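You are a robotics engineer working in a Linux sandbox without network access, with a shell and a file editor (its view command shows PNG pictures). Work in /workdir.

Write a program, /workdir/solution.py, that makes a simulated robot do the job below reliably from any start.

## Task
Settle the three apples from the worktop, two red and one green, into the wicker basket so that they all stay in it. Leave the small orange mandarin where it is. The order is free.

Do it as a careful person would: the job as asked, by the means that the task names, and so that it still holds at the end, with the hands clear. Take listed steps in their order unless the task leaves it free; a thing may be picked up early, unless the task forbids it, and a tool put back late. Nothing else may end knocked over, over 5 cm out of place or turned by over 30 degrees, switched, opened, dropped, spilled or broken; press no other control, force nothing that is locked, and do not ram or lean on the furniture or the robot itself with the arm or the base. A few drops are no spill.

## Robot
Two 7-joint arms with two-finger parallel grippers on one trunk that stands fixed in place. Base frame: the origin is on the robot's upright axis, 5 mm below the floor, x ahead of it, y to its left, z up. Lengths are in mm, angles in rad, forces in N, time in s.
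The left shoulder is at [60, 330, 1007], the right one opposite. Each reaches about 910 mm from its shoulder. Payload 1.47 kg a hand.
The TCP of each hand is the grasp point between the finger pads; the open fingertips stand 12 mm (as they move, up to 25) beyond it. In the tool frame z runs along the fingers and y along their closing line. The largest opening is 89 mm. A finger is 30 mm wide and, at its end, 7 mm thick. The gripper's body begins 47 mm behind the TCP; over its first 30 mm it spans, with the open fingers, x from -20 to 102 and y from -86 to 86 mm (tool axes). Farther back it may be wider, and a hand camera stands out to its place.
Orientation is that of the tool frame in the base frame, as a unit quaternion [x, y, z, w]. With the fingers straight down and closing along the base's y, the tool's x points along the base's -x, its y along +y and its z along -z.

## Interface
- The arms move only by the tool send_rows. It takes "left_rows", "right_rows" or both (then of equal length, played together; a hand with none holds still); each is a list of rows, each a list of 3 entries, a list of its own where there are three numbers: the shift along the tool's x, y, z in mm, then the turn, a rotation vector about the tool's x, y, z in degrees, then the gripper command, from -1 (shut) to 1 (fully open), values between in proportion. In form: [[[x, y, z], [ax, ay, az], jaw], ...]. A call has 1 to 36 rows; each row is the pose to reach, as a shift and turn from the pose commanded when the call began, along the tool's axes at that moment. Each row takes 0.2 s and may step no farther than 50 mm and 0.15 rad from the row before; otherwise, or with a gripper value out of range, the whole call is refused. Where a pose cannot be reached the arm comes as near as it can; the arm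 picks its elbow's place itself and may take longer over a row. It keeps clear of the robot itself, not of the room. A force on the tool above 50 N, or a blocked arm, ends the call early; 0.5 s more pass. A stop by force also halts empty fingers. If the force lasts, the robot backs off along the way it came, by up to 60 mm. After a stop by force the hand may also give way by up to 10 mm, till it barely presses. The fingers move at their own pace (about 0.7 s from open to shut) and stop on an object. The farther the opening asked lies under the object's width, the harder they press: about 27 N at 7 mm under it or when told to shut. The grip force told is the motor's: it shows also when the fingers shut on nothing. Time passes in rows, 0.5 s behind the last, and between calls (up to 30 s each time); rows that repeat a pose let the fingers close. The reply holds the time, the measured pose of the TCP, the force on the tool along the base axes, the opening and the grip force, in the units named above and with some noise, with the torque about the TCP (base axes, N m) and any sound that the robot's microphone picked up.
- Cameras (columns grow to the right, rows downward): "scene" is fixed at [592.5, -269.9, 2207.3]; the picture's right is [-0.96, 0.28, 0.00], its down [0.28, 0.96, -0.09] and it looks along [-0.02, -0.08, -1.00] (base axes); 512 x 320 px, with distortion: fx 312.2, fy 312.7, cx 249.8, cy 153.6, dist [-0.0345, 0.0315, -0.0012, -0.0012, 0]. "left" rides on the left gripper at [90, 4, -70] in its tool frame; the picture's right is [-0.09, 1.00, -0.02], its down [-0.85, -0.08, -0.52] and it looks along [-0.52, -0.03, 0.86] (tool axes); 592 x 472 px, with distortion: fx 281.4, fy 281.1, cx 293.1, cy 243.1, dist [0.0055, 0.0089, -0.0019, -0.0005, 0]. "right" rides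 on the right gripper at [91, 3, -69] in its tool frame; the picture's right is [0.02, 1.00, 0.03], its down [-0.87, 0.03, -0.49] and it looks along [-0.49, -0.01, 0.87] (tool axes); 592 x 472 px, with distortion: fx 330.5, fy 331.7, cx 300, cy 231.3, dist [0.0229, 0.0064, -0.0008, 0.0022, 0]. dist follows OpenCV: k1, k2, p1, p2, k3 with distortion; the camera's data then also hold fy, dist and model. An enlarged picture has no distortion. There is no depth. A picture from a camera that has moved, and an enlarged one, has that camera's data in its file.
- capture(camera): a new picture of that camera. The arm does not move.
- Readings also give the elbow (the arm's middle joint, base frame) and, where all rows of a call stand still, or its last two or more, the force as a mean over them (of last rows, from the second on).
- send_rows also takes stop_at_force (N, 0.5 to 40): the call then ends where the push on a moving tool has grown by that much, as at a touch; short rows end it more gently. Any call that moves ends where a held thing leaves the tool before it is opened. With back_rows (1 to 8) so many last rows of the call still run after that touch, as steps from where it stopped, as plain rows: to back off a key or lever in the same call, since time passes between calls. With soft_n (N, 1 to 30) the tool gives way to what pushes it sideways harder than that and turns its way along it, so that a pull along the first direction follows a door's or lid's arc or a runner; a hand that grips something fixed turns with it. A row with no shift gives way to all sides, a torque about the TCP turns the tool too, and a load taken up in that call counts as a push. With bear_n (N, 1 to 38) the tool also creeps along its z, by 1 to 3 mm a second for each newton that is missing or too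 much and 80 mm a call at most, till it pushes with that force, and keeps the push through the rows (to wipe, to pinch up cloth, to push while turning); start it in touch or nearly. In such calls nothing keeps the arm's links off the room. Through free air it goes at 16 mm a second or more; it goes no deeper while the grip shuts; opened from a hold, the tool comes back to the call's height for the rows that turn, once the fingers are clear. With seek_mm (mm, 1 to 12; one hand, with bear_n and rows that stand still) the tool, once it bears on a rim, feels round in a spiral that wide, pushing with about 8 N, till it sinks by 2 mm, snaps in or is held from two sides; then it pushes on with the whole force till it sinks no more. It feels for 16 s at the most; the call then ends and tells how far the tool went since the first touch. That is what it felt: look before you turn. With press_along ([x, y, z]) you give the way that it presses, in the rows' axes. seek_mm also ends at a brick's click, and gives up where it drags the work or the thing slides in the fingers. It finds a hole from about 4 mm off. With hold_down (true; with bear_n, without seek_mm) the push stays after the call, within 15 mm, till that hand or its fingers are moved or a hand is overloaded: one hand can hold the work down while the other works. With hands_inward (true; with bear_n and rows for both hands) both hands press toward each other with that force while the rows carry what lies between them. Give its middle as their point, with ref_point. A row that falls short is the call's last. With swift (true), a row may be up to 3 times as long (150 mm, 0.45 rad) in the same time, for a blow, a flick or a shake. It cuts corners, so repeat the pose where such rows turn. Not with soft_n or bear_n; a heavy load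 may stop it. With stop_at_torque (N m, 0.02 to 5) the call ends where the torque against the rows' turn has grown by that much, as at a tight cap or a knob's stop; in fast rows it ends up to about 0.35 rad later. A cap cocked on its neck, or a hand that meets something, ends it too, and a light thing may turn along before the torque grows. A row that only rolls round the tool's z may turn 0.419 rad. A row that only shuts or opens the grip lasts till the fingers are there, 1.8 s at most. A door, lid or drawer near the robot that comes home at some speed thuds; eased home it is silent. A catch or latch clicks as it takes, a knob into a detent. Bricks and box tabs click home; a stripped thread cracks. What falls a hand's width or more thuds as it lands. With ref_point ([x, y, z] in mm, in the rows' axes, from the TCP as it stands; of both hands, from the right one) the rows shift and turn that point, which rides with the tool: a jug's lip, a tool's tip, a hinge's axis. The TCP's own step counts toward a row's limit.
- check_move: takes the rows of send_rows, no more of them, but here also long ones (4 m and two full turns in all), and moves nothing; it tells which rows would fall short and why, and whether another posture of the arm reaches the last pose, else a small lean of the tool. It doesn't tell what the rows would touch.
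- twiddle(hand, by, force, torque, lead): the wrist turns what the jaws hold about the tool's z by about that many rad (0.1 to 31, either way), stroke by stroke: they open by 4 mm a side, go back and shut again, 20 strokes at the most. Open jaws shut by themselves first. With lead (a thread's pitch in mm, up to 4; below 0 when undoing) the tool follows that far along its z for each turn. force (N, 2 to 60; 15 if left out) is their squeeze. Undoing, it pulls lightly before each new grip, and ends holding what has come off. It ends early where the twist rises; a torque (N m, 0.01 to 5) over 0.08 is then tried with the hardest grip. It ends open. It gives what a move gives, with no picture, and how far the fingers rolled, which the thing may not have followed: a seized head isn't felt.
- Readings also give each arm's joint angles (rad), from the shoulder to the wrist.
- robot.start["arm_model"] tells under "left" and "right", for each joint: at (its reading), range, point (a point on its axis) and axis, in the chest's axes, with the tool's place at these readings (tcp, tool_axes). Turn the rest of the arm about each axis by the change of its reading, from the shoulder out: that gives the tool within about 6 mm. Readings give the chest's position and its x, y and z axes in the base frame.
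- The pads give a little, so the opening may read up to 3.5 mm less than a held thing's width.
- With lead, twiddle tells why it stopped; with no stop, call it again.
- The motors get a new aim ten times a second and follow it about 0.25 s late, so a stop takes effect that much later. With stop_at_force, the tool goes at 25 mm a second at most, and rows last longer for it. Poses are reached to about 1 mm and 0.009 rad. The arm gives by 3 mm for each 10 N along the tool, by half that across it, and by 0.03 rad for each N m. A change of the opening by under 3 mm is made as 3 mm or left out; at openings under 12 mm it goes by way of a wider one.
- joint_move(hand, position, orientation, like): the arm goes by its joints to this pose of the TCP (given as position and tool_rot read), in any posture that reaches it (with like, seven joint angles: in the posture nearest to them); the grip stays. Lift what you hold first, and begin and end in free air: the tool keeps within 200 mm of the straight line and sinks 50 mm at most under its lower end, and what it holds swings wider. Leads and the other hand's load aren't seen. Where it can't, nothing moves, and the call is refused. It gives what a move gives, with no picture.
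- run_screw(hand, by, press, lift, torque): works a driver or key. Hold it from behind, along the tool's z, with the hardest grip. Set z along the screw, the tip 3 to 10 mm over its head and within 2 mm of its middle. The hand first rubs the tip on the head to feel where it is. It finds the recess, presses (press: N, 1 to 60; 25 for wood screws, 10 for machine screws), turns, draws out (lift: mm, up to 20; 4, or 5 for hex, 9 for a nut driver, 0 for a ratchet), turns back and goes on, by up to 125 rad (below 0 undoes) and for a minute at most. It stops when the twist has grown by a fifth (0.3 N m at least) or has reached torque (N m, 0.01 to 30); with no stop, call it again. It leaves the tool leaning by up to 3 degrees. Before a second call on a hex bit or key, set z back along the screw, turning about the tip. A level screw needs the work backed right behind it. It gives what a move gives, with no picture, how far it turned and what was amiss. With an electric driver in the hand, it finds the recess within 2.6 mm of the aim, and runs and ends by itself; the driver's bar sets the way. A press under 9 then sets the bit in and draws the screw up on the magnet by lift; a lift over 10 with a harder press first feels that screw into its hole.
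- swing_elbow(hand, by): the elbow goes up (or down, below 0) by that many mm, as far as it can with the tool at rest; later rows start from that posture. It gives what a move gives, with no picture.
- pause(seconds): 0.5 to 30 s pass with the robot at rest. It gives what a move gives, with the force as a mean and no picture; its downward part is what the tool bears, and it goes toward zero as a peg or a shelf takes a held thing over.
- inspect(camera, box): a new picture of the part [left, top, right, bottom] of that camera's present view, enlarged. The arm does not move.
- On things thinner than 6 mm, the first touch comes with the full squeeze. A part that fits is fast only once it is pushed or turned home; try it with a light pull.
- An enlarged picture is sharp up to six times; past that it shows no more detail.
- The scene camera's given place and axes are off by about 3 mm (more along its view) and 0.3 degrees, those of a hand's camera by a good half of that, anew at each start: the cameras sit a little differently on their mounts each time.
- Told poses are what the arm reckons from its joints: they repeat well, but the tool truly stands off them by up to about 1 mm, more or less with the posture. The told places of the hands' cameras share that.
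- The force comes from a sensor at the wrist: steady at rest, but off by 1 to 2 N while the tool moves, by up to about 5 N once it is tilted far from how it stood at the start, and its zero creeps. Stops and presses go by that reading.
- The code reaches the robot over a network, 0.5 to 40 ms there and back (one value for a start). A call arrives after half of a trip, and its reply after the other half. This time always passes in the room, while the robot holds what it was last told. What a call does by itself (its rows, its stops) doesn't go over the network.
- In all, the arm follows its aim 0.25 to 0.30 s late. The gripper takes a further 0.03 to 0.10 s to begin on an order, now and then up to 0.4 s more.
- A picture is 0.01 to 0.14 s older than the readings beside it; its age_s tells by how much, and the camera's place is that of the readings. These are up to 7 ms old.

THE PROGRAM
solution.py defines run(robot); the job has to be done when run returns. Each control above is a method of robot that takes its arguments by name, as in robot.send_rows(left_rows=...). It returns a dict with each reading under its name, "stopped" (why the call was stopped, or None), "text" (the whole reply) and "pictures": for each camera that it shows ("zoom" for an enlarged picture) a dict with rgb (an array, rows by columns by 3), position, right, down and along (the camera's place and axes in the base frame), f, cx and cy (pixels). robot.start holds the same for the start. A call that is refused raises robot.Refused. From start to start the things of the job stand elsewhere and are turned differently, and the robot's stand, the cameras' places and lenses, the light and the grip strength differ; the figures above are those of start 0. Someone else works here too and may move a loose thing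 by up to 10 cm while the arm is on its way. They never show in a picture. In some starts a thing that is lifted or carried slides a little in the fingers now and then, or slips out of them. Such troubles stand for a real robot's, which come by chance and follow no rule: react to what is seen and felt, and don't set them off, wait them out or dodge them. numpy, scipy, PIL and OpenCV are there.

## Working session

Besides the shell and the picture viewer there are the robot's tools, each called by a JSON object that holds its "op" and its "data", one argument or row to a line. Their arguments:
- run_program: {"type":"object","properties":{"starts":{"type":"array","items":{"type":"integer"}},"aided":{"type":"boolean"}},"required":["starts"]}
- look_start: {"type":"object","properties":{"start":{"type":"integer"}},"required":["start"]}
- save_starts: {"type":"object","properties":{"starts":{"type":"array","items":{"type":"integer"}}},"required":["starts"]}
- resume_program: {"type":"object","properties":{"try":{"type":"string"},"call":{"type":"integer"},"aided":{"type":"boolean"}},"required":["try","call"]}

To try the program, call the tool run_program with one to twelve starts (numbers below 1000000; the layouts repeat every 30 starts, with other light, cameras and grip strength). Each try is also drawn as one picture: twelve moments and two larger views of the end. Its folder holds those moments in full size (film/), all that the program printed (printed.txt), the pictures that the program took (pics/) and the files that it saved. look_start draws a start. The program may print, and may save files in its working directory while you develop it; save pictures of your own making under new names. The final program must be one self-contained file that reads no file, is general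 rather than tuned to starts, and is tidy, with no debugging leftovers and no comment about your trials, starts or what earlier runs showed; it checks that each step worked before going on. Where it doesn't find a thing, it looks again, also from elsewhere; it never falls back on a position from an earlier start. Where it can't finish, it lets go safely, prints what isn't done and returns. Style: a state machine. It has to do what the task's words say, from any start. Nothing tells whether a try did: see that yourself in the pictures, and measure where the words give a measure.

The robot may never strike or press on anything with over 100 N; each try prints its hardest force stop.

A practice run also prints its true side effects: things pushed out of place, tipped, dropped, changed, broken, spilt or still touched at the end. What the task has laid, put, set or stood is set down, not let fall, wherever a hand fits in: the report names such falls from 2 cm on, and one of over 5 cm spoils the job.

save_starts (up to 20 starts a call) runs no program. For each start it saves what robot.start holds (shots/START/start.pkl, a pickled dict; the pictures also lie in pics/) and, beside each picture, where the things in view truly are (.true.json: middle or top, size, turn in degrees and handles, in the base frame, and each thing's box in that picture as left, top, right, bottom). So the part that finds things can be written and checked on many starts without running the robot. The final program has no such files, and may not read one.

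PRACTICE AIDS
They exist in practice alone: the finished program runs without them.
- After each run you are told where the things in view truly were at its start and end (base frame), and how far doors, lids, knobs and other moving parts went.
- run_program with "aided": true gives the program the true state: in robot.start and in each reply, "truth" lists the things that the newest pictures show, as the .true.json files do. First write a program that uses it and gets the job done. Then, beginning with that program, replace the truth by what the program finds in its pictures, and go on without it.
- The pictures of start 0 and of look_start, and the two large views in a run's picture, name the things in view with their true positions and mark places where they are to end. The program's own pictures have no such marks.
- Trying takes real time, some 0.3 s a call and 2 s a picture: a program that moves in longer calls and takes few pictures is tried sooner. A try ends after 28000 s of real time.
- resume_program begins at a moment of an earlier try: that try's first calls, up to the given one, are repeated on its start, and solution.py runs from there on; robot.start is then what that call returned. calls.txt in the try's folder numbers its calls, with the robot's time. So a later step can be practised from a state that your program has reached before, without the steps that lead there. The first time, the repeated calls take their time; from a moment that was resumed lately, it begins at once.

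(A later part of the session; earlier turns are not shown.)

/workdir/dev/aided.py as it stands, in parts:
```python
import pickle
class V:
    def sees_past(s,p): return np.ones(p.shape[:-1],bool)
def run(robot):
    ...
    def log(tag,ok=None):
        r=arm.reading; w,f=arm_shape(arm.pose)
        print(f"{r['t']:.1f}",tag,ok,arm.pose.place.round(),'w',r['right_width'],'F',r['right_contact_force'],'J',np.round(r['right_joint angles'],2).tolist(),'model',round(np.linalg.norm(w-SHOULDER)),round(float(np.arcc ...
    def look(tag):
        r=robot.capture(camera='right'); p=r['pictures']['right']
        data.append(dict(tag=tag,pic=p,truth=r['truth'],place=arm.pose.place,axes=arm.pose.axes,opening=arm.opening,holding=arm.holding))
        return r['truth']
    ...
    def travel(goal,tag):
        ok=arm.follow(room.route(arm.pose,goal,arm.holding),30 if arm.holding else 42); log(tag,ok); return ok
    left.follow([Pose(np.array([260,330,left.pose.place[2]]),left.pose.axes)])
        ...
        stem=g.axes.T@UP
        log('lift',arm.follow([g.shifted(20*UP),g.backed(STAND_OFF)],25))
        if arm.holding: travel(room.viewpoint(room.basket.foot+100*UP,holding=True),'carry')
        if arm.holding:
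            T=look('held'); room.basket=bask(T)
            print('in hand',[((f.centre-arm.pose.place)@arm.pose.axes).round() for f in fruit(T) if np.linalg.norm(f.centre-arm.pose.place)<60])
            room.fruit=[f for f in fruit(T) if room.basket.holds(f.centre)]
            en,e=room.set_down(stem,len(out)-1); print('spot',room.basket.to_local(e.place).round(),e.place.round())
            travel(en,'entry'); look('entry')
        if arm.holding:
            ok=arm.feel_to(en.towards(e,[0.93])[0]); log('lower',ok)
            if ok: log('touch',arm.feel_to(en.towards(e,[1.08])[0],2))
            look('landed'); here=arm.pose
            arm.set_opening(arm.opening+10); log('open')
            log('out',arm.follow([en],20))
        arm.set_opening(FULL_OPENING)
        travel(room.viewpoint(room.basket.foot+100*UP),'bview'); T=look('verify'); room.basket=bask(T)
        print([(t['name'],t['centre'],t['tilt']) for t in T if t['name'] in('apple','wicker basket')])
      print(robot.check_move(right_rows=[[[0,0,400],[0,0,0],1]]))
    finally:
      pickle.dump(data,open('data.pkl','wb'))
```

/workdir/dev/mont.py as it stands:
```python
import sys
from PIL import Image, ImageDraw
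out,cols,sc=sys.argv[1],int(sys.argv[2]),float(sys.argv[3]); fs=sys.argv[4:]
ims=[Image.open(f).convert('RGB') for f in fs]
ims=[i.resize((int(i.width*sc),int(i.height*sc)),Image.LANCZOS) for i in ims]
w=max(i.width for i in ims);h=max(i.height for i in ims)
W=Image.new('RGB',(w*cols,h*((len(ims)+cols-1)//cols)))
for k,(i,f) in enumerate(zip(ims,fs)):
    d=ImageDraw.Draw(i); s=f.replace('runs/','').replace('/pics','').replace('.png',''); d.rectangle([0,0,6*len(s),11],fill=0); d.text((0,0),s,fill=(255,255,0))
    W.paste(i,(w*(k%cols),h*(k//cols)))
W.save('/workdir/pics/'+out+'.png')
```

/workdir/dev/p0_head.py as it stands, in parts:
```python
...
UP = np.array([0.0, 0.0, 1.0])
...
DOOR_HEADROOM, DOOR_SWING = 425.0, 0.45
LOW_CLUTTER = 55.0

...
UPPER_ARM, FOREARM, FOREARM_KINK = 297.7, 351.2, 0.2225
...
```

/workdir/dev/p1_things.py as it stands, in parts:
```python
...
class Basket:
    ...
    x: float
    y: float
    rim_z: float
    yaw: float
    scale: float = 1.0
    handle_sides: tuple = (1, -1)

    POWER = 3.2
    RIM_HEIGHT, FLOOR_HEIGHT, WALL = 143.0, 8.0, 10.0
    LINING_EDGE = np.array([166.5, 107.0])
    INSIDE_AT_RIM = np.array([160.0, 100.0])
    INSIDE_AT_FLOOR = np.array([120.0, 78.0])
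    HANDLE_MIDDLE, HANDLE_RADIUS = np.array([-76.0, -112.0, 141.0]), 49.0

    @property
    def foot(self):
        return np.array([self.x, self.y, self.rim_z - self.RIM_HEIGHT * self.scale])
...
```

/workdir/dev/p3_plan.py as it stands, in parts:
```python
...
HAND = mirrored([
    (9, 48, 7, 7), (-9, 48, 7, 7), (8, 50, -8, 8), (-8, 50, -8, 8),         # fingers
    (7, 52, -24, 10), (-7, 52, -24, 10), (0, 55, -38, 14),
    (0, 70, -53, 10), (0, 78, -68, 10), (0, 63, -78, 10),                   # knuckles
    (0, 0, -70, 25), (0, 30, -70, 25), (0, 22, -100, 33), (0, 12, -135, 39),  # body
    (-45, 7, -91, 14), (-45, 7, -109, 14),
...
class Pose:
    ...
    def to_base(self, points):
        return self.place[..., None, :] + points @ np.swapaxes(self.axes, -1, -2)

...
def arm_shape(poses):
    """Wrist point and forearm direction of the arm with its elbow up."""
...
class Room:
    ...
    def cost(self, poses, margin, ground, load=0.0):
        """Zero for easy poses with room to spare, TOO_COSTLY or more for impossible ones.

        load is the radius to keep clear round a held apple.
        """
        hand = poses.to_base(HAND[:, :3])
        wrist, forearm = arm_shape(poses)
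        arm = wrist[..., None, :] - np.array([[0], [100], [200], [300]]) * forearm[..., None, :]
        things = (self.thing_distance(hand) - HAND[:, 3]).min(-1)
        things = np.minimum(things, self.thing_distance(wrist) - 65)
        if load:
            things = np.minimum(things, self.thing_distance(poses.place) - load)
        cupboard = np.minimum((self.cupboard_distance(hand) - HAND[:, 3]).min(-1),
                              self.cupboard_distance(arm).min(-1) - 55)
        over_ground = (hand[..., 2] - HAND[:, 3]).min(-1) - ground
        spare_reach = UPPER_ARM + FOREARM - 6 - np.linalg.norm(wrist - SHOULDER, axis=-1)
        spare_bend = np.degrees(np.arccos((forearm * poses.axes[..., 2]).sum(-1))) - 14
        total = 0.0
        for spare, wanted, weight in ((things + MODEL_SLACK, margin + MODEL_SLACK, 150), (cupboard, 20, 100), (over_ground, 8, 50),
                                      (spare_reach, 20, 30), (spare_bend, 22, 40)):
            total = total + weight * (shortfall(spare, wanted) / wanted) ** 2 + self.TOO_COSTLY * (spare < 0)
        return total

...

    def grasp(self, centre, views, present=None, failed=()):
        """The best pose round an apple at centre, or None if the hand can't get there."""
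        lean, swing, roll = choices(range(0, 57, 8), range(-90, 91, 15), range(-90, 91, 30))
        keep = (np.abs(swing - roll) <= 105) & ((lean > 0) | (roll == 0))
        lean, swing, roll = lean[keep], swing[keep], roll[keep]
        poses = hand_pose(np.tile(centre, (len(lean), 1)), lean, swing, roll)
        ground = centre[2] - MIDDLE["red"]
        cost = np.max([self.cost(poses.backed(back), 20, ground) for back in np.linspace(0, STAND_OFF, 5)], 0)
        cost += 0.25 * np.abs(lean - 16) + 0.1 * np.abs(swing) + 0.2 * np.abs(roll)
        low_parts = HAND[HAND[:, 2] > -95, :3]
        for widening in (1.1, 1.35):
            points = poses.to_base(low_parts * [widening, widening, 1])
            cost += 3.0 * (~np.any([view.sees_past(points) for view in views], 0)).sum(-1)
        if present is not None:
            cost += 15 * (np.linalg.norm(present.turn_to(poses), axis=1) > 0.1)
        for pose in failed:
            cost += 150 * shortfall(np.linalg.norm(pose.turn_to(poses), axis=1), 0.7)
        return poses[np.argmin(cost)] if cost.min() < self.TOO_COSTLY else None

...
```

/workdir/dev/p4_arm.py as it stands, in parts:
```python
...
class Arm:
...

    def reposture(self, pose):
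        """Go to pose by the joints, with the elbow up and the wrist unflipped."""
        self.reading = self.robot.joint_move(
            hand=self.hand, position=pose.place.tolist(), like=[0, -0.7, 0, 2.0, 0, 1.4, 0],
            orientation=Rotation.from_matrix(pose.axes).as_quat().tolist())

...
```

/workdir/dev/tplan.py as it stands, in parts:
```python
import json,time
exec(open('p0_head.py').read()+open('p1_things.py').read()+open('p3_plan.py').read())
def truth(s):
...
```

View /workdir/pics/a.png

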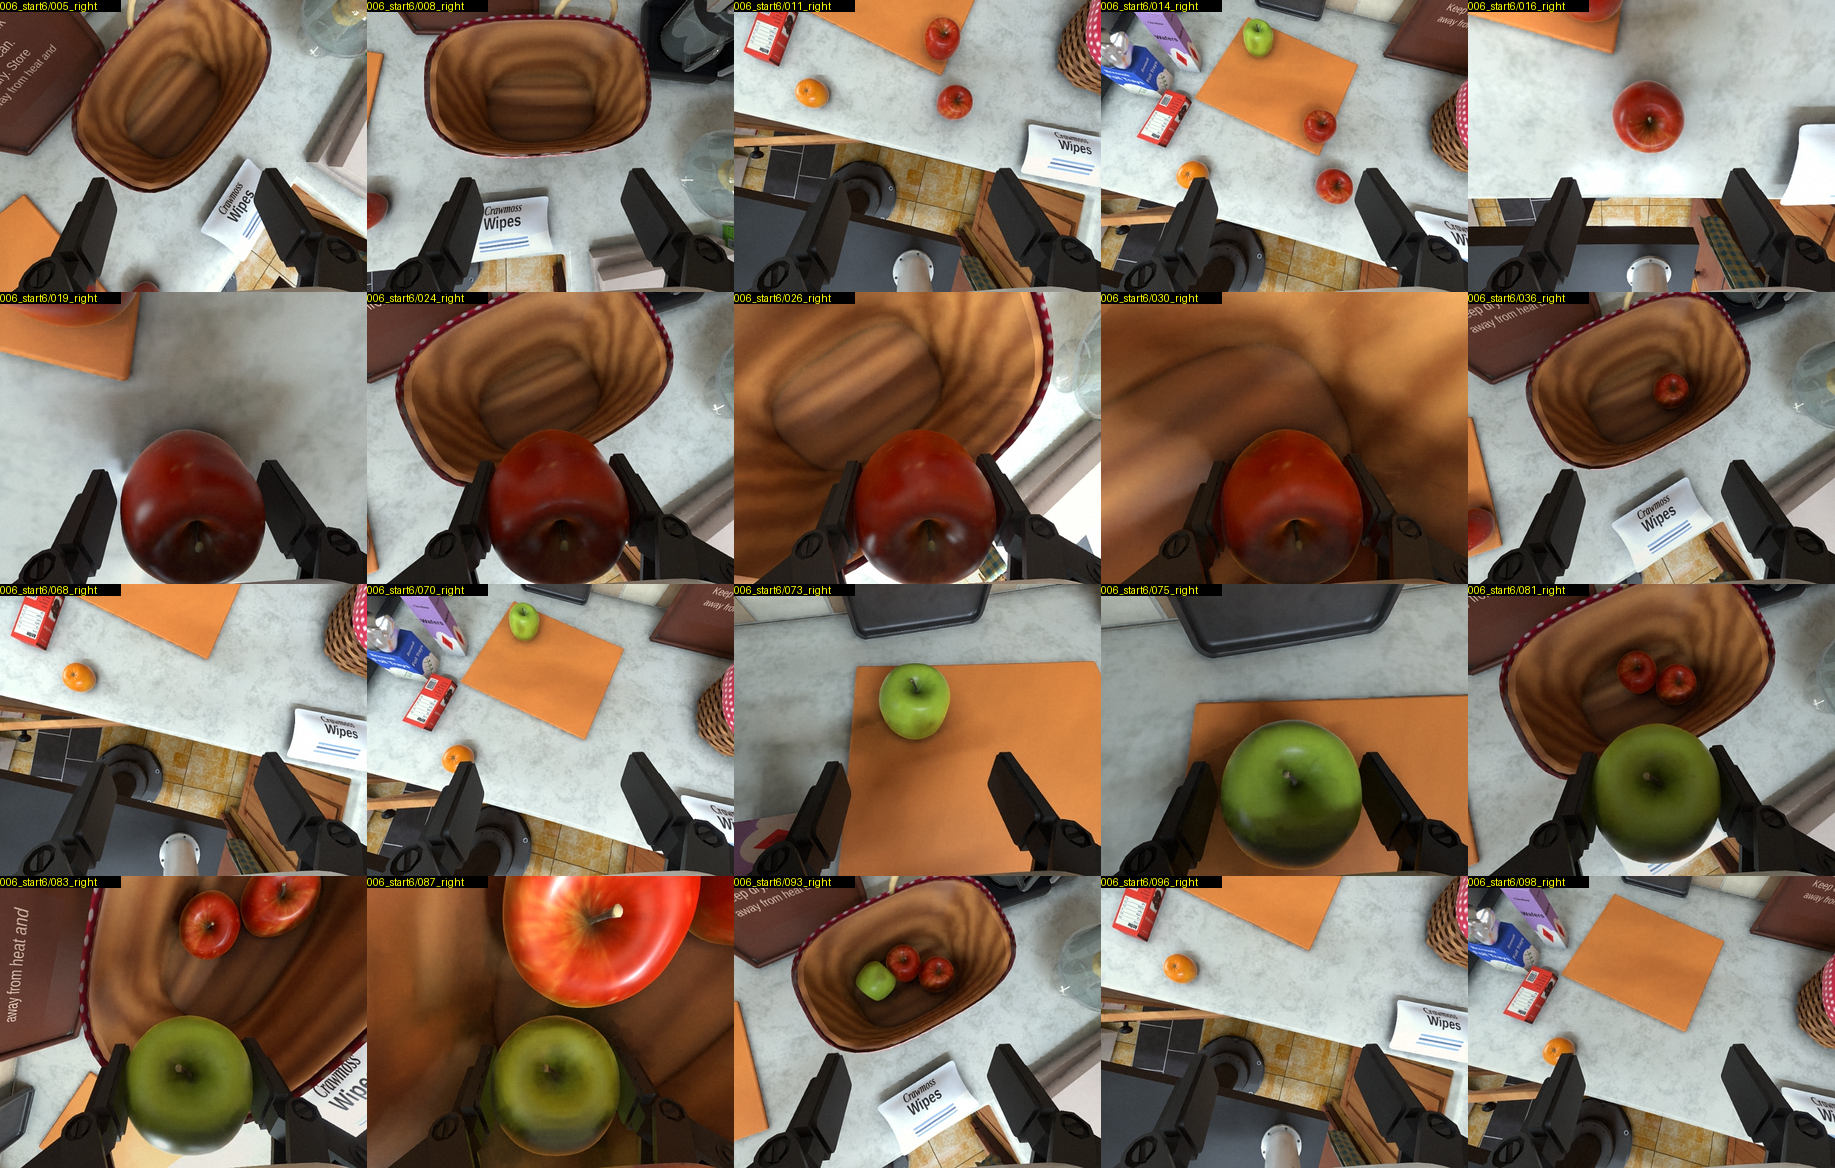

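```bash
cd /workdir/dev; python3 - <<'E'
s=open('p3_plan.py').read()
s=s.replace("(spare_reach, 20, 30), (spare_bend, 22, 40)):","(spare_reach, 15, 20), (spare_bend, 32, 60)):")
s=s.replace("0.25 * np.abs(lean - 16)","0.4 * np.abs(lean - 12)")
a=s.index("        low_parts = HAND"); b=s.index("        if present is not None")
s=s[:a]+"        cost += self.clutter_cost(poses, views)\n"+s[b:]
s=s.replace('''    def grasp(self''','''    def clutter_cost(self, poses, views):
        """Grows with the low space round hand and wrist that no view shows to be empty."""
        centres = np.concatenate([poses.to_base(HAND[:, :3]), arm_shape(poses)[0][:, None]], 1)
        around = np.array([[1, 0, 0], [-1, 0, 0], [0, 1, 0], [0, -1, 0]]) - 0.3 * UP
        points = centres[:, :, None] + (np.r_[HAND[:, 3], 65] + 10)[:, None, None] * around
        doubtful = ~np.any([view.sees_past(points) for view in views], 0)
        return (doubtful & (points[..., 2] < self.worktop + TALL_CLUTTER)).sum((1, 2)) * 2.0

    def grasp(self''')
open('p3_plan.py','w').write(s)
s=open('p0_head.py').read()
s=s.replace("LOW_CLUTTER = 55.0","LOW_CLUTTER, TALL_CLUTTER = 55.0, 170.0")
open('p0_head.py','w').write(s)
s=open('p1_things.py').read()
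s=s.replace("143.0, 8.0, 10.0","143.0, 7.0, 10.0")
open('p1_things.py','w').write(s)
s=open('p4_arm.py').read()
s=s.replace('''    def reposture(''','''    def raise_elbow(self):
        """Swing the elbow back up if it has drifted to one side."""
        wrist, forearm = arm_shape(self.pose)
        highest = wrist[2] - FOREARM * np.sin(np.arcsin(forearm[2]) + FOREARM_KINK)
        sunk = highest - self.reading[f"{self.hand}_elbow"][2]
        if sunk > 25:
            try:
                self.reading = self.robot.swing_elbow(hand=self.hand, by=float(sunk))
            except self.robot.Refused as refusal:
                print(f"The elbow stays where it is: {refusal}")

    def reposture(''')
open('p4_arm.py','w').write(s)
s=open('aided.py').read()
s=s.replace("import pickle\n","import pickle,builtins\nLOG=open('log.txt','w')\ndef print(*a): builtins.print(*a,file=LOG,flush=True)\n")
s=s.replace("log(tag,ok); return ok","log(tag,ok); r=arm.reading; arm.raise_elbow()\n        if r is not arm.reading: log('elbow %s %s'%(r['right_elbow'],arm.reading['right_elbow']))\n        return ok")
s=s.replace("; look('entry')","").replace("look('landed'); ","").replace("[0,0,400]","[0,0,900]")
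open('aided.py','w').write(s)
E
cat p0_head.py p1_things.py p3_plan.py p4_arm.py aided.py > ../solution.py
```

```text
(no output)
```

{"op": "run_program", "data": {
  "starts": [2,3,4,8,9,11],
  "aided": true
}}

```text
start 2: the program ran to its end; ended at 157 s after 78 calls; force stops 0; side effects: none; picture: runs/007_start2/film.png
truly, at the start (base frame, mm): apple middle [828.0, -20.0, 946.0], turned -125.0 degrees; wicker basket middle [677.0, -670.0, 1008.0], turned -106.0 degrees; apple middle [700.0, -188.0, 947.0], turned -163.0 degrees; apple middle [454.0, -182.0, 939.0], turned -150.0 degrees; mandarin middle [493.0, 61.0, 930.0], turned -70.0 degrees; raisins pack middle [557.0, 168.0, 963.0], turned -93.0 degrees
truly, at the end (base frame, mm): apple middle [685.0, -600.0, 944.0], turned -171.0 degrees; wicker basket middle [677.0, -670.0, 1008.0], turned -106.0 degrees; apple middle [699.0, -702.0, 945.0], turned -98.0 degrees; apple middle [647.0, -746.0, 944.0], turned -161.0 degrees; mandarin middle [493.0, 61.0, 930.0], turned -70.0 degrees; kitchen scale tare button middle [494.0, 347.0, 954.0], slid to -0.0 (shut 0.0, open 2.0); chopping board middle [739.0, -32.0, 912.0], turned -76.0 degrees; raisins pack middle [557.0, 168.0, 963.0], turned -93.0 degrees; spread tub middle [564.0, 412.0, 984.0], turned -87.0 degrees; wipes packet middle [487.0, -508.0, 931.0], turned -84.0 degrees
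truly, parts that move: kitchen scale tare button slides from 0 (shut) to 2 (open) mm: -0 at the start, -0 to -0 on the way, -0 at the end

start 3: the program ran to its end; ended at 146 s after 76 calls; force stops 0; side effects: apple was let fall 4 cm into its place; picture: runs/007_start3/film.png
truly, at the start (base frame, mm): apple middle [633.0, -36.0, 953.0], turned 7.0 degrees; wicker basket middle [706.0, -656.0, 1012.0], turned -95.0 degrees; apple middle [683.0, -209.0, 954.0], turned -128.0 degrees; apple middle [548.0, -367.0, 946.0], turned -61.0 degrees; mandarin middle [412.0, -2.0, 937.0], turned -97.0 degrees; raisins pack middle [538.0, 125.0, 970.0], turned -92.0 degrees; crumpled foil middle [608.0, 203.0, 1046.0], turned -82.0 degrees
truly, at the end (base frame, mm): apple middle [704.0, -742.0, 954.0], turned 37.0 degrees; wicker basket middle [705.0, -653.0, 1012.0], turned -97.0 degrees; apple middle [680.0, -665.0, 952.0], turned -75.0 degrees; apple middle [732.0, -579.0, 951.0], turned -133.0 degrees; mandarin middle [412.0, -2.0, 937.0], turned -97.0 degrees; chopping board middle [725.0, -77.0, 918.0], turned -75.0 degrees; kitchen scale tare button middle [472.0, 302.0, 961.0], slid to -0.0 (shut 0.0, open 2.0); raisins pack middle [538.0, 125.0, 970.0], turned -92.0 degrees; spread tub middle [541.0, 369.0, 991.0], turned -86.0 degrees; crumpled foil middle [608.0, 203.0, 1046.0], turned -82.0 degrees; wafers pack middle [693.0, 142.0, 992.0], turned -76.0 degrees; kitchen scale middle [526.0, 368.0, 937.0], turned -86.0 degrees
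truly, parts that move: kitchen scale tare button slides from 0 (shut) to 2 (open) mm: -0 at the start, -0 to -0 on the way, -0 at the end; filter basket slides from 0 (shut) to 125 (open) mm: 0 at the start, 0 to 0 on the way, 0 at the end; pod drawer slides from 0 (shut) to 85 (open) mm: 0 at the start, 0 to 0 on the way, 0 at the end

start 4: the program ran to its end; ended at 149 s after 75 calls; force stops 0; side effects: none; picture: runs/007_start4/film.png
truly, at the start (base frame, mm): apple middle [761.0, -21.0, 944.0], turned 136.0 degrees; wicker basket middle [723.0, -603.0, 1010.0], turned -85.0 degrees; apple middle [724.0, -121.0, 945.0], turned 23.0 degrees; apple middle [520.0, -224.0, 937.0], turned 40.0 degrees; mandarin middle [501.0, 125.0, 928.0], turned -71.0 degrees
truly, at the end (base frame, mm): apple middle [718.0, -542.0, 946.0], turned 32.0 degrees; wicker basket middle [723.0, -603.0, 1010.0], turned -85.0 degrees; apple middle [677.0, -602.0, 943.0], turned -62.0 degrees; apple middle [721.0, -686.0, 943.0], turned 47.0 degrees; wipes packet middle [521.0, -467.0, 929.0], turned -84.0 degrees; mandarin middle [501.0, 125.0, 928.0], turned -71.0 degrees; kitchen scale tare button middle [527.0, 389.0, 952.0], slid to -0.0 (shut 0.0, open 2.0)
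truly, parts that move: kitchen scale tare button slides from 0 (shut) to 2 (open) mm: -0 at the start, -0 to -0 on the way, -0 at the end; filter basket slides from 0 (shut) to 125 (open) mm: 0 at the start, 0 to 0 on the way, 0 at the end

start 8: the program ran to its end; ended at 144 s after 75 calls; force stops 0; side effects: wafer pack tipped; wafer pack was pushed out of place; picture: runs/007_start8/film.png
truly, at the start (base frame, mm): apple middle [752.0, -15.0, 951.0], turned 42.0 degrees; wicker basket middle [662.0, -696.0, 1006.0], turned -84.0 degrees; apple middle [613.0, -273.0, 951.0], turned 52.0 degrees; apple middle [454.0, -330.0, 943.0], turned -3.0 degrees; whisk switch middle [684.0, 437.0, 1161.0], turned to 0.0 degrees (shut 0.0, open 22.0); spread tub middle [571.0, 311.0, 986.0], turned -92.0 degrees; coffee button middle [712.0, 309.0, 1192.0], slid to -0.0 (shut 0.0, open 3.0); kitchen scale tare button middle [495.0, 252.0, 956.0], slid to -0.0 (shut 0.0, open 2.0); stick whisk middle [710.0, 436.0, 1052.0], turned -92.0 degrees; kitchen scale middle [556.0, 312.0, 933.0], turned -92.0 degrees; mandarin middle [442.0, -122.0, 932.0], turned -100.0 degrees; cola bottle middle [598.0, 656.0, 1074.0], turned -92.0 degrees; pod drawer middle [744.0, 320.0, 1111.0], slid to 0.0 (shut 0.0, open 85.0)
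truly, at the end (base frame, mm): apple middle [650.0, -772.0, 957.0], turned 89.0 degrees; wicker basket middle [662.0, -696.0, 1006.0], turned -85.0 degrees; apple middle [682.0, -695.0, 949.0], turned 1.0 degrees; apple middle [660.0, -614.0, 948.0], turned -61.0 degrees; mandarin middle [442.0, -122.0, 932.0], turned -100.0 degrees; milk jug middle [753.0, -63.0, 1407.0], turned -82.0 degrees; raisins pack middle [542.0, 69.0, 971.0], turned -98.0 degrees; chopping board middle [715.0, -140.0, 914.0], turned -97.0 degrees; crumpled foil middle [619.0, 139.0, 1041.0], turned -88.0 degrees; kitchen scale tare button middle [495.0, 252.0, 956.0], slid to -0.0 (shut 0.0, open 2.0); glass coffee pot middle [774.0, 69.0, 1430.0], turned -122.0 degrees; foil trays box middle [619.0, 139.0, 963.0], turned -88.0 degrees; glass coffee pot middle [862.0, -66.0, 1430.0], turned -112.0 degrees; spread tub middle [571.0, 311.0, 986.0], turned -92.0 degrees
truly, parts that move: whisk switch turns from 0 (shut) to 22 (open) degrees: 0 at the start, 0 to 0 on the way, 0 at the end; coffee button slides from 0 (shut) to 3 (open) mm: -0 at the start, -0 to -0 on the way, -0 at the end; kitchen scale tare button slides from 0 (shut) to 2 (open) mm: -0 at the start, -0 to -0 on the way, -0 at the end; pod drawer slides from 0 (shut) to 85 (open) mm: 0 at the start, 0 to 0 on the way, 0 at the end; filter basket slides from 0 (shut) to 125 (open) mm: 0 at the start, 0 to 0 on the way, 0 at the end

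start 9: the program ran to its end; ended at 142 s after 78 calls; force stops 0; side effects: none; picture: runs/007_start9/film.png
truly, at the start (base frame, mm): apple middle [784.0, -76.0, 954.0], turned -17.0 degrees; wicker basket middle [730.0, -549.0, 1011.0], turned -71.0 degrees; apple middle [617.0, -176.0, 954.0], turned -116.0 degrees; apple middle [434.0, -281.0, 946.0], turned -58.0 degrees; whisk switch middle [638.0, 566.0, 1165.0], turned to 0.0 degrees (shut 0.0, open 22.0); coffee button middle [679.0, 442.0, 1196.0], slid to -0.0 (shut 0.0, open 3.0); spread tub middle [538.0, 430.0, 990.0], turned -86.0 degrees; kitchen scale tare button middle [469.0, 364.0, 960.0], slid to -0.0 (shut 0.0, open 2.0); stick whisk middle [665.0, 568.0, 1056.0], turned -86.0 degrees; kitchen scale middle [523.0, 429.0, 937.0], turned -86.0 degrees; crumpled foil middle [604.0, 264.0, 1045.0], turned -82.0 degrees; pod drawer middle [710.0, 456.0, 1115.0], slid to 0.0 (shut 0.0, open 85.0)
truly, at the end (base frame, mm): apple middle [751.0, -621.0, 959.0], turned 88.0 degrees; wicker basket middle [729.0, -549.0, 1011.0], turned -71.0 degrees; apple middle [764.0, -549.0, 952.0], turned -160.0 degrees; apple middle [707.0, -502.0, 952.0], turned -81.0 degrees; mandarin middle [457.0, 39.0, 936.0], turned -86.0 degrees; kitchen scale tare button middle [469.0, 364.0, 960.0], slid to -0.0 (shut 0.0, open 2.0); milk jug middle [756.0, 75.0, 1407.0], turned -76.0 degrees; black jug middle [819.0, -35.0, 1426.0], turned -176.0 degrees; chopping board middle [715.0, -27.0, 918.0], turned -91.0 degrees; spread tub middle [538.0, 430.0, 990.0], turned -86.0 degrees; crumpled foil middle [604.0, 264.0, 1045.0], turned -82.0 degrees; wipes packet middle [471.0, -491.0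, 940.0], turned -83.0 degrees; coffee button middle [679.0, 442.0, 1196.0], slid to -0.0 (shut 0.0, open 3.0); raisins pack middle [533.0, 186.0, 972.0], turned -92.0 degrees
truly, parts that move: whisk switch turns from 0 (shut) to 22 (open) degrees: 0 at the start, 0 to 0 on the way, 0 at the end; coffee button slides from 0 (shut) to 3 (open) mm: -0 at the start, -0 to -0 on the way, -0 at the end; kitchen scale tare button slides from 0 (shut) to 2 (open) mm: -0 at the start, -0 to -0 on the way, -0 at the end; pod drawer slides from 0 (shut) to 85 (open) mm: 0 at the start, 0 to 0 on the way, 0 at the end; filter basket slides from 0 (shut) to 125 (open) mm: 0 at the start, 0 to 0 on the way, 0 at the end; coffee maker switch turns from 0 (shut) to 22 (open) degrees: 0 at the start, 0 to 0 on the way, 0 at the end

start 11: the program ran to its end; ended at 146 s after 75 calls; force stops 0; side effects: none; picture: runs/007_start11/film.png
truly, at the start (base frame, mm): apple middle [671.0, -129.0, 943.0], turned -111.0 degrees; wicker basket middle [591.0, -721.0, 1003.0], turned -91.0 degrees; apple middle [676.0, -258.0, 943.0], turned 151.0 degrees; apple middle [416.0, -167.0, 935.0], turned -134.0 degrees; mandarin middle [437.0, -60.0, 924.0], turned -91.0 degrees; wipes packet middle [408.0, -555.0, 927.0], turned -92.0 degrees; raisins pack middle [513.0, 120.0, 919.0], turned -56.0 degrees
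truly, at the end (base frame, mm): apple middle [566.0, -805.0, 941.0], turned -53.0 degrees; wicker basket middle [591.0, -721.0, 1003.0], turned -91.0 degrees; apple middle [579.0, -642.0, 941.0], turned 68.0 degrees; apple middle [617.0, -721.0, 941.0], turned 70.0 degrees; mandarin middle [437.0, -60.0, 924.0], turned -91.0 degrees; chopping board middle [726.0, -131.0, 906.0], turned -84.0 degrees; crumpled foil middle [652.0, 171.0, 1033.0], turned -91.0 degrees; raisins pack middle [513.0, 120.0, 919.0], turned -56.0 degrees; kitchen scale tare button middle [534.0, 291.0, 948.0], slid to -0.0 (shut 0.0, open 2.0); wafers pack middle [732.0, 125.0, 980.0], turned -90.0 degrees
truly, parts that move: kitchen scale tare button slides from 0 (shut) to 2 (open) mm: -0 at the start, -0 to -0 on the way, -0 at the end; filter basket slides from 0 (shut) to 125 (open) mm: 0 at the start, 0 to 0 on the way, 0 at the end
```

```bash
cd /workdir; for s in 2 3 4 8 9 11; do echo == $s; grep -E 'touch|closed|spot|hand \[|False|MOVED|elbow' runs/007_start$s/log.txt | sed 's/ J \[.*model/ m/; s/stopped in row//; s/(right hand): the force.*/f/' | cut -c1-200; done; tail -1 runs/007_start2/log.txt | cut -c1-400; grep -E "standoff|down" runs/007_start8/log.txt | tail -2;  python3 dev/mont.py a 4 0.75 $(ls runs/007_start8/pics/*_right.png | sed -n '16,19p') runs/007_start8/film/0[89]* runs/007_start8/film/1*
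```

```text
== 2
27.2 closed None [ 454. -182.  940.] w 68.7 F [-0.5, -0.3, 2.6] m 353 0.82 
in hand [array([-1.,  1.,  1.])]
spot [ 70. -14.  39.] [ 650. -735.  947.]
47.1 touch False [ 649. -736.  950.] w 68.7 F [0.7, -0.4, -0.2] m 606 1.06  8 f
66.7 elbow [124.1, -140.1, 1227.0] [148.1, -234.1, 1275.1] None [ 652. -158. 1041.] w 88.8 F [0.3, 0.2, -0.2] m 521 0.98 
73.6 closed None [ 700. -187.  946.] w 65.9 F [-0.1, 0.4, 0.1] m 520 0.77 
in hand [array([ 1., -0.,  0.])]
spot [14. 28. 39.] [ 706. -693.  947.]
86.3 elbow [240.8, -499.1, 1171.0] [244.1, -475.0, 1191.0] None [ 683. -687. 1115.] w 65.9 F [0.1, 0.0, -1.4] m 640 1.34 
95.4 touch False [ 706. -693.  951.] w 65.9 F [0.3, 0.0, 0.0] m 623 1.08  7 f
108.8 elbow [-100.0, -209.9, 1227.1] [-110.8, -305.9, 1250.0] None [ 409. -221. 1227.] w 88.8 F [0.3, 0.1, -0.5] m 410 1.11 
122.7 closed None [828. -19. 947.] w 66.8 F [0.6, 0.5, -0.4] m 638 0.8 
in hand [array([0., 1., 1.])]
spot [-56.   0.  39.] [ 698. -618.  947.]
143.9 touch False [ 698. -617.  953.] w 66.8 F [0.5, -0.1, -0.1] m 622 1.26  6 f
== 3
27.2 closed None [ 549. -366.  947.] w 68.5 F [0.5, 0.5, 3.0] m 418 0.86 
in hand [array([-2.,  2.,  2.])]
spot [-84.  14.  40.] [ 733. -576.  954.]
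46.0 touch False [ 733. -576.  957.] w 68.5 F [0.1, -0.1, 0.8] m 598 0.98  7 f
65.5 elbow [108.1, -141.9, 1232.9] [132.9, -251.1, 1284.9] None [ 635. -177. 1048.] w 88.8 F [0.9, -0.1, -0.1] m 505 0.98 
72.6 closed None [ 684. -209.  954.] w 69.9 F [1.4, 1.1, 2.4] m 503 0.76 
in hand [array([-3.,  3.,  2.])]
spot [ -0. -14.  40.] [ 697. -651.  954.]
91.7 touch False [ 697. -650.  962.] w 69.9 F [0.6, 0.2, 0.3] m 600 1.02  5 f
116.1 closed None [633. -36. 953.] w 68.9 F [1.7, 0.1, 0.7] m 511 0.77 
in hand [array([-2.,  3.,  1.])]
spot [70. 28. 40.] [ 730. -724.  954.]
132.0 lower False [ 711. -712. 1008.] w 68.9 F [0.8, 0.1, -1.2] m 617 0.97  26 f
144.3 elbow [-61.1, -140.0, 1201.0] [-106.9, -309.0, 1251.9] None [ 410. -221. 1235.] w 88.8 F [2.7, 0.0, 0.8] m 418 1.13 
== 4
26.4 closed None [ 520. -224.  937.] w 68.0 F [0.0, 0.0, -0.1] m 399 0.83 
in hand [array([-2., -0.,  1.])]
spot [ 70. -14.  38.] [ 721. -677.  945.]
46.1 touch False [ 720. -676.  952.] w 67.0 F [0.3, -0.2, -0.1] m 625 1.07  6 f
70.7 closed None [ 724. -121.  946.] w 67.0 F [0.1, 0.0, 2.3] m 542 0.76 
in hand [array([-1.,  1.,  2.])]
spot [  0. -28.  38.] [ 700. -605.  945.]
88.4 touch False [ 699. -606.  954.] w 66.2 F [0.2, -0.3, 0.1] m 610 1.18  5 f
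112.6 closed None [761. -21. 944.] w 66.2 F [0.3, -0.5, 1.7] m 600 0.76 
in hand [array([-1., -0., -0.])]
spot [-70.  14.  38.] [ 737. -528.  945.]
134.2 touch False [ 737. -528.  952.] w 65.9 F [0.1, -0.3, -0.4] m 620 1.22  6 f
== 8
25.8 closed None [ 454. -330.  944.] w 73.5 F [-1.0, -0.2, 3.4] m 332 0.85 
in hand [array([-0.,  1.,  2.])]
spot [-84.  -0.  40.] [ 659. -615.  949.]
43.8 touch False [ 659. -615.  953.] w 72.9 F [0.7, -0.7, 0.1] m 583 1.11  6 f
66.3 closed None [ 613. -273.  952.] w 70.3 F [0.2, 0.0, -0.1] m 445 0.71 
in hand [array([ 0., -0.,  1.])]
spot [-0. 14. 40.] [ 681. -693.  949.]
84.0 touch False [ 681. -692.  951.] w 70.3 F [-0.4, 0.2, -2.0] m 609 1.07  6 f
103.3 elbow [170.9, -140.9, 1208.1] [198.1, -200.9, 1237.0] None [ 694.   -9. 1044.] w 88.4 F [-0.2, -0.2, -0.2] m 578 0.89 
110.1 closed None [752. -14. 952.] w 73.5 F [-0.1, 0.1, 1.9] m 596 0.76 
in hand [array([-1.,  1.,  2.])]
spot [ 70. -28.  40.] [ 648. -765.  949.]
129.9 lower False [ 647. -763.  962.] w 72.9 F [0.0, 0.3, -1.8] m 622 1.13  32 f
== 9
24.8 closed None [ 434. -280.  947.] w 70.0 F [0.6, 0.3, 0.5] m 319 0.87 
in hand [array([-2.,  1.,  2.])]
spot [-56. -14.  40.] [ 705. -500.  953.]
42.2 touch False [ 704. -500.  959.] w 70.0 F [0.2, 0.2, 0.3] m 588 1.13  6 f
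63.6 closed None [ 617. -176.  954.] w 68.7 F [-0.2, -0.3, 0.7] m 466 0.73 
in hand [array([ 1.,  1., -0.])]
spot [14. 28. 40.] [ 766. -551.  953.]
81.2 touch False [ 766. -551.  953.] w 68.5 F [0.6, -0.3, 0.8] m 623 1.09  8 f
99.1 elbow [180.9, -102.0, 1155.9] [211.0, -184.0, 1218.1] None [ 721.  -45. 1039.] w 88.3 F [0.0, -0.4, 1.2] m 592 1.01 
106.2 closed None [783. -76. 953.] w 71.5 F [0.3, -0.3, 1.2] m 608 0.89 
in hand [array([-1.,  0., -0.])]
spot [ 70. -28.  40.] [ 732. -620.  953.]
118.7 elbow [316.9, -359.9, 1154.0] [316.9, -359.9, 1154.0] None [ 733. -619. 1115.] w 70.4 F [-0.1, 0.1, -1.1] m 640 1.29 
125.2 lower False [ 732. -621.  980.] w 70.4 F [-0.2, 0.2, -1.4] m 624 1.14  30 f
135.9 elbow [210.1, -178.9, 1215.1] [89.9, -286.0, 1299.9] None [ 603. -505. 1235.] w 88.8 F [0.3, -0.4, 1.2] m 512 0.86 
140.3 elbow [-81.9, -176.0, 1219.0] [-107.1, -312.0, 1253.0] None [ 410. -220. 1235.] w 88.8 F [0.8, -0.9, 1.3] m 420 1.14 
== 11
26.8 closed None [ 415. -167.  935.] w 72.0 F [-0.6, 0.2, 1.0] m 325 0.82 
in hand [array([ 1., -1., -0.])]
spot [-0. 14. 39.] [ 611. -721.  941.]
47.2 touch False [ 611. -722.  948.] w 71.6 F [0.2, -0.3, 0.7] m 592 1.12  6 f
71.8 closed None [ 675. -258.  944.] w 72.7 F [-0.7, 0.8, 2.7] m 485 0.66 
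in hand [array([-0., -0.,  0.])]
spot [-70. -14.  39.] [ 584. -650.  941.]
89.2 touch False [ 584. -650.  948.] w 72.7 F [-1.1, 0.1, -1.4] m 533 0.98  5 f
112.4 closed None [ 671. -129.  944.] w 72.7 F [-0.8, -0.2, 2.6] m 508 0.75 
in hand [array([-1., -0.,  1.])]
spot [ 70. -14.  39.] [ 582. -791.  941.]
131.8 touch False [ 581. -791.  951.] w 72.0 F [-1.0, 0.6, 0.3] m 611 1.18  4 f
{'stopped': None, 'text': 'right hand would fall short: row 1 (row 1: the arm is stretched; short by 354.0 mm and 0.0 rad; no clear posture reaches the last pose from here)', 'right hand would fall short': 'row 1 (row 1: the arm is stretched; short by 354.0 mm and 0.0 rad; no clear posture reaches the last pose from here)', 'truth': [{'name': 'apple', 'centre': [685.0, -600.0, 944.0], 'size': [71.
102.0 standoff True [ 693.   -9. 1044.] w 88.4 F [-0.8, -0.2, -0.6] J [-1.89, -0.73, 2.09, 1.35, 0.42, 0.89, 0.39] model 578 0.89 
108.7 down True [752. -14. 951.] w 88.4 F [-0.7, 0.0, -0.3] J [-2.32, -0.8, 2.62, 1.22, 0.07, 0.72, 0.58] model 596 0.76 
```

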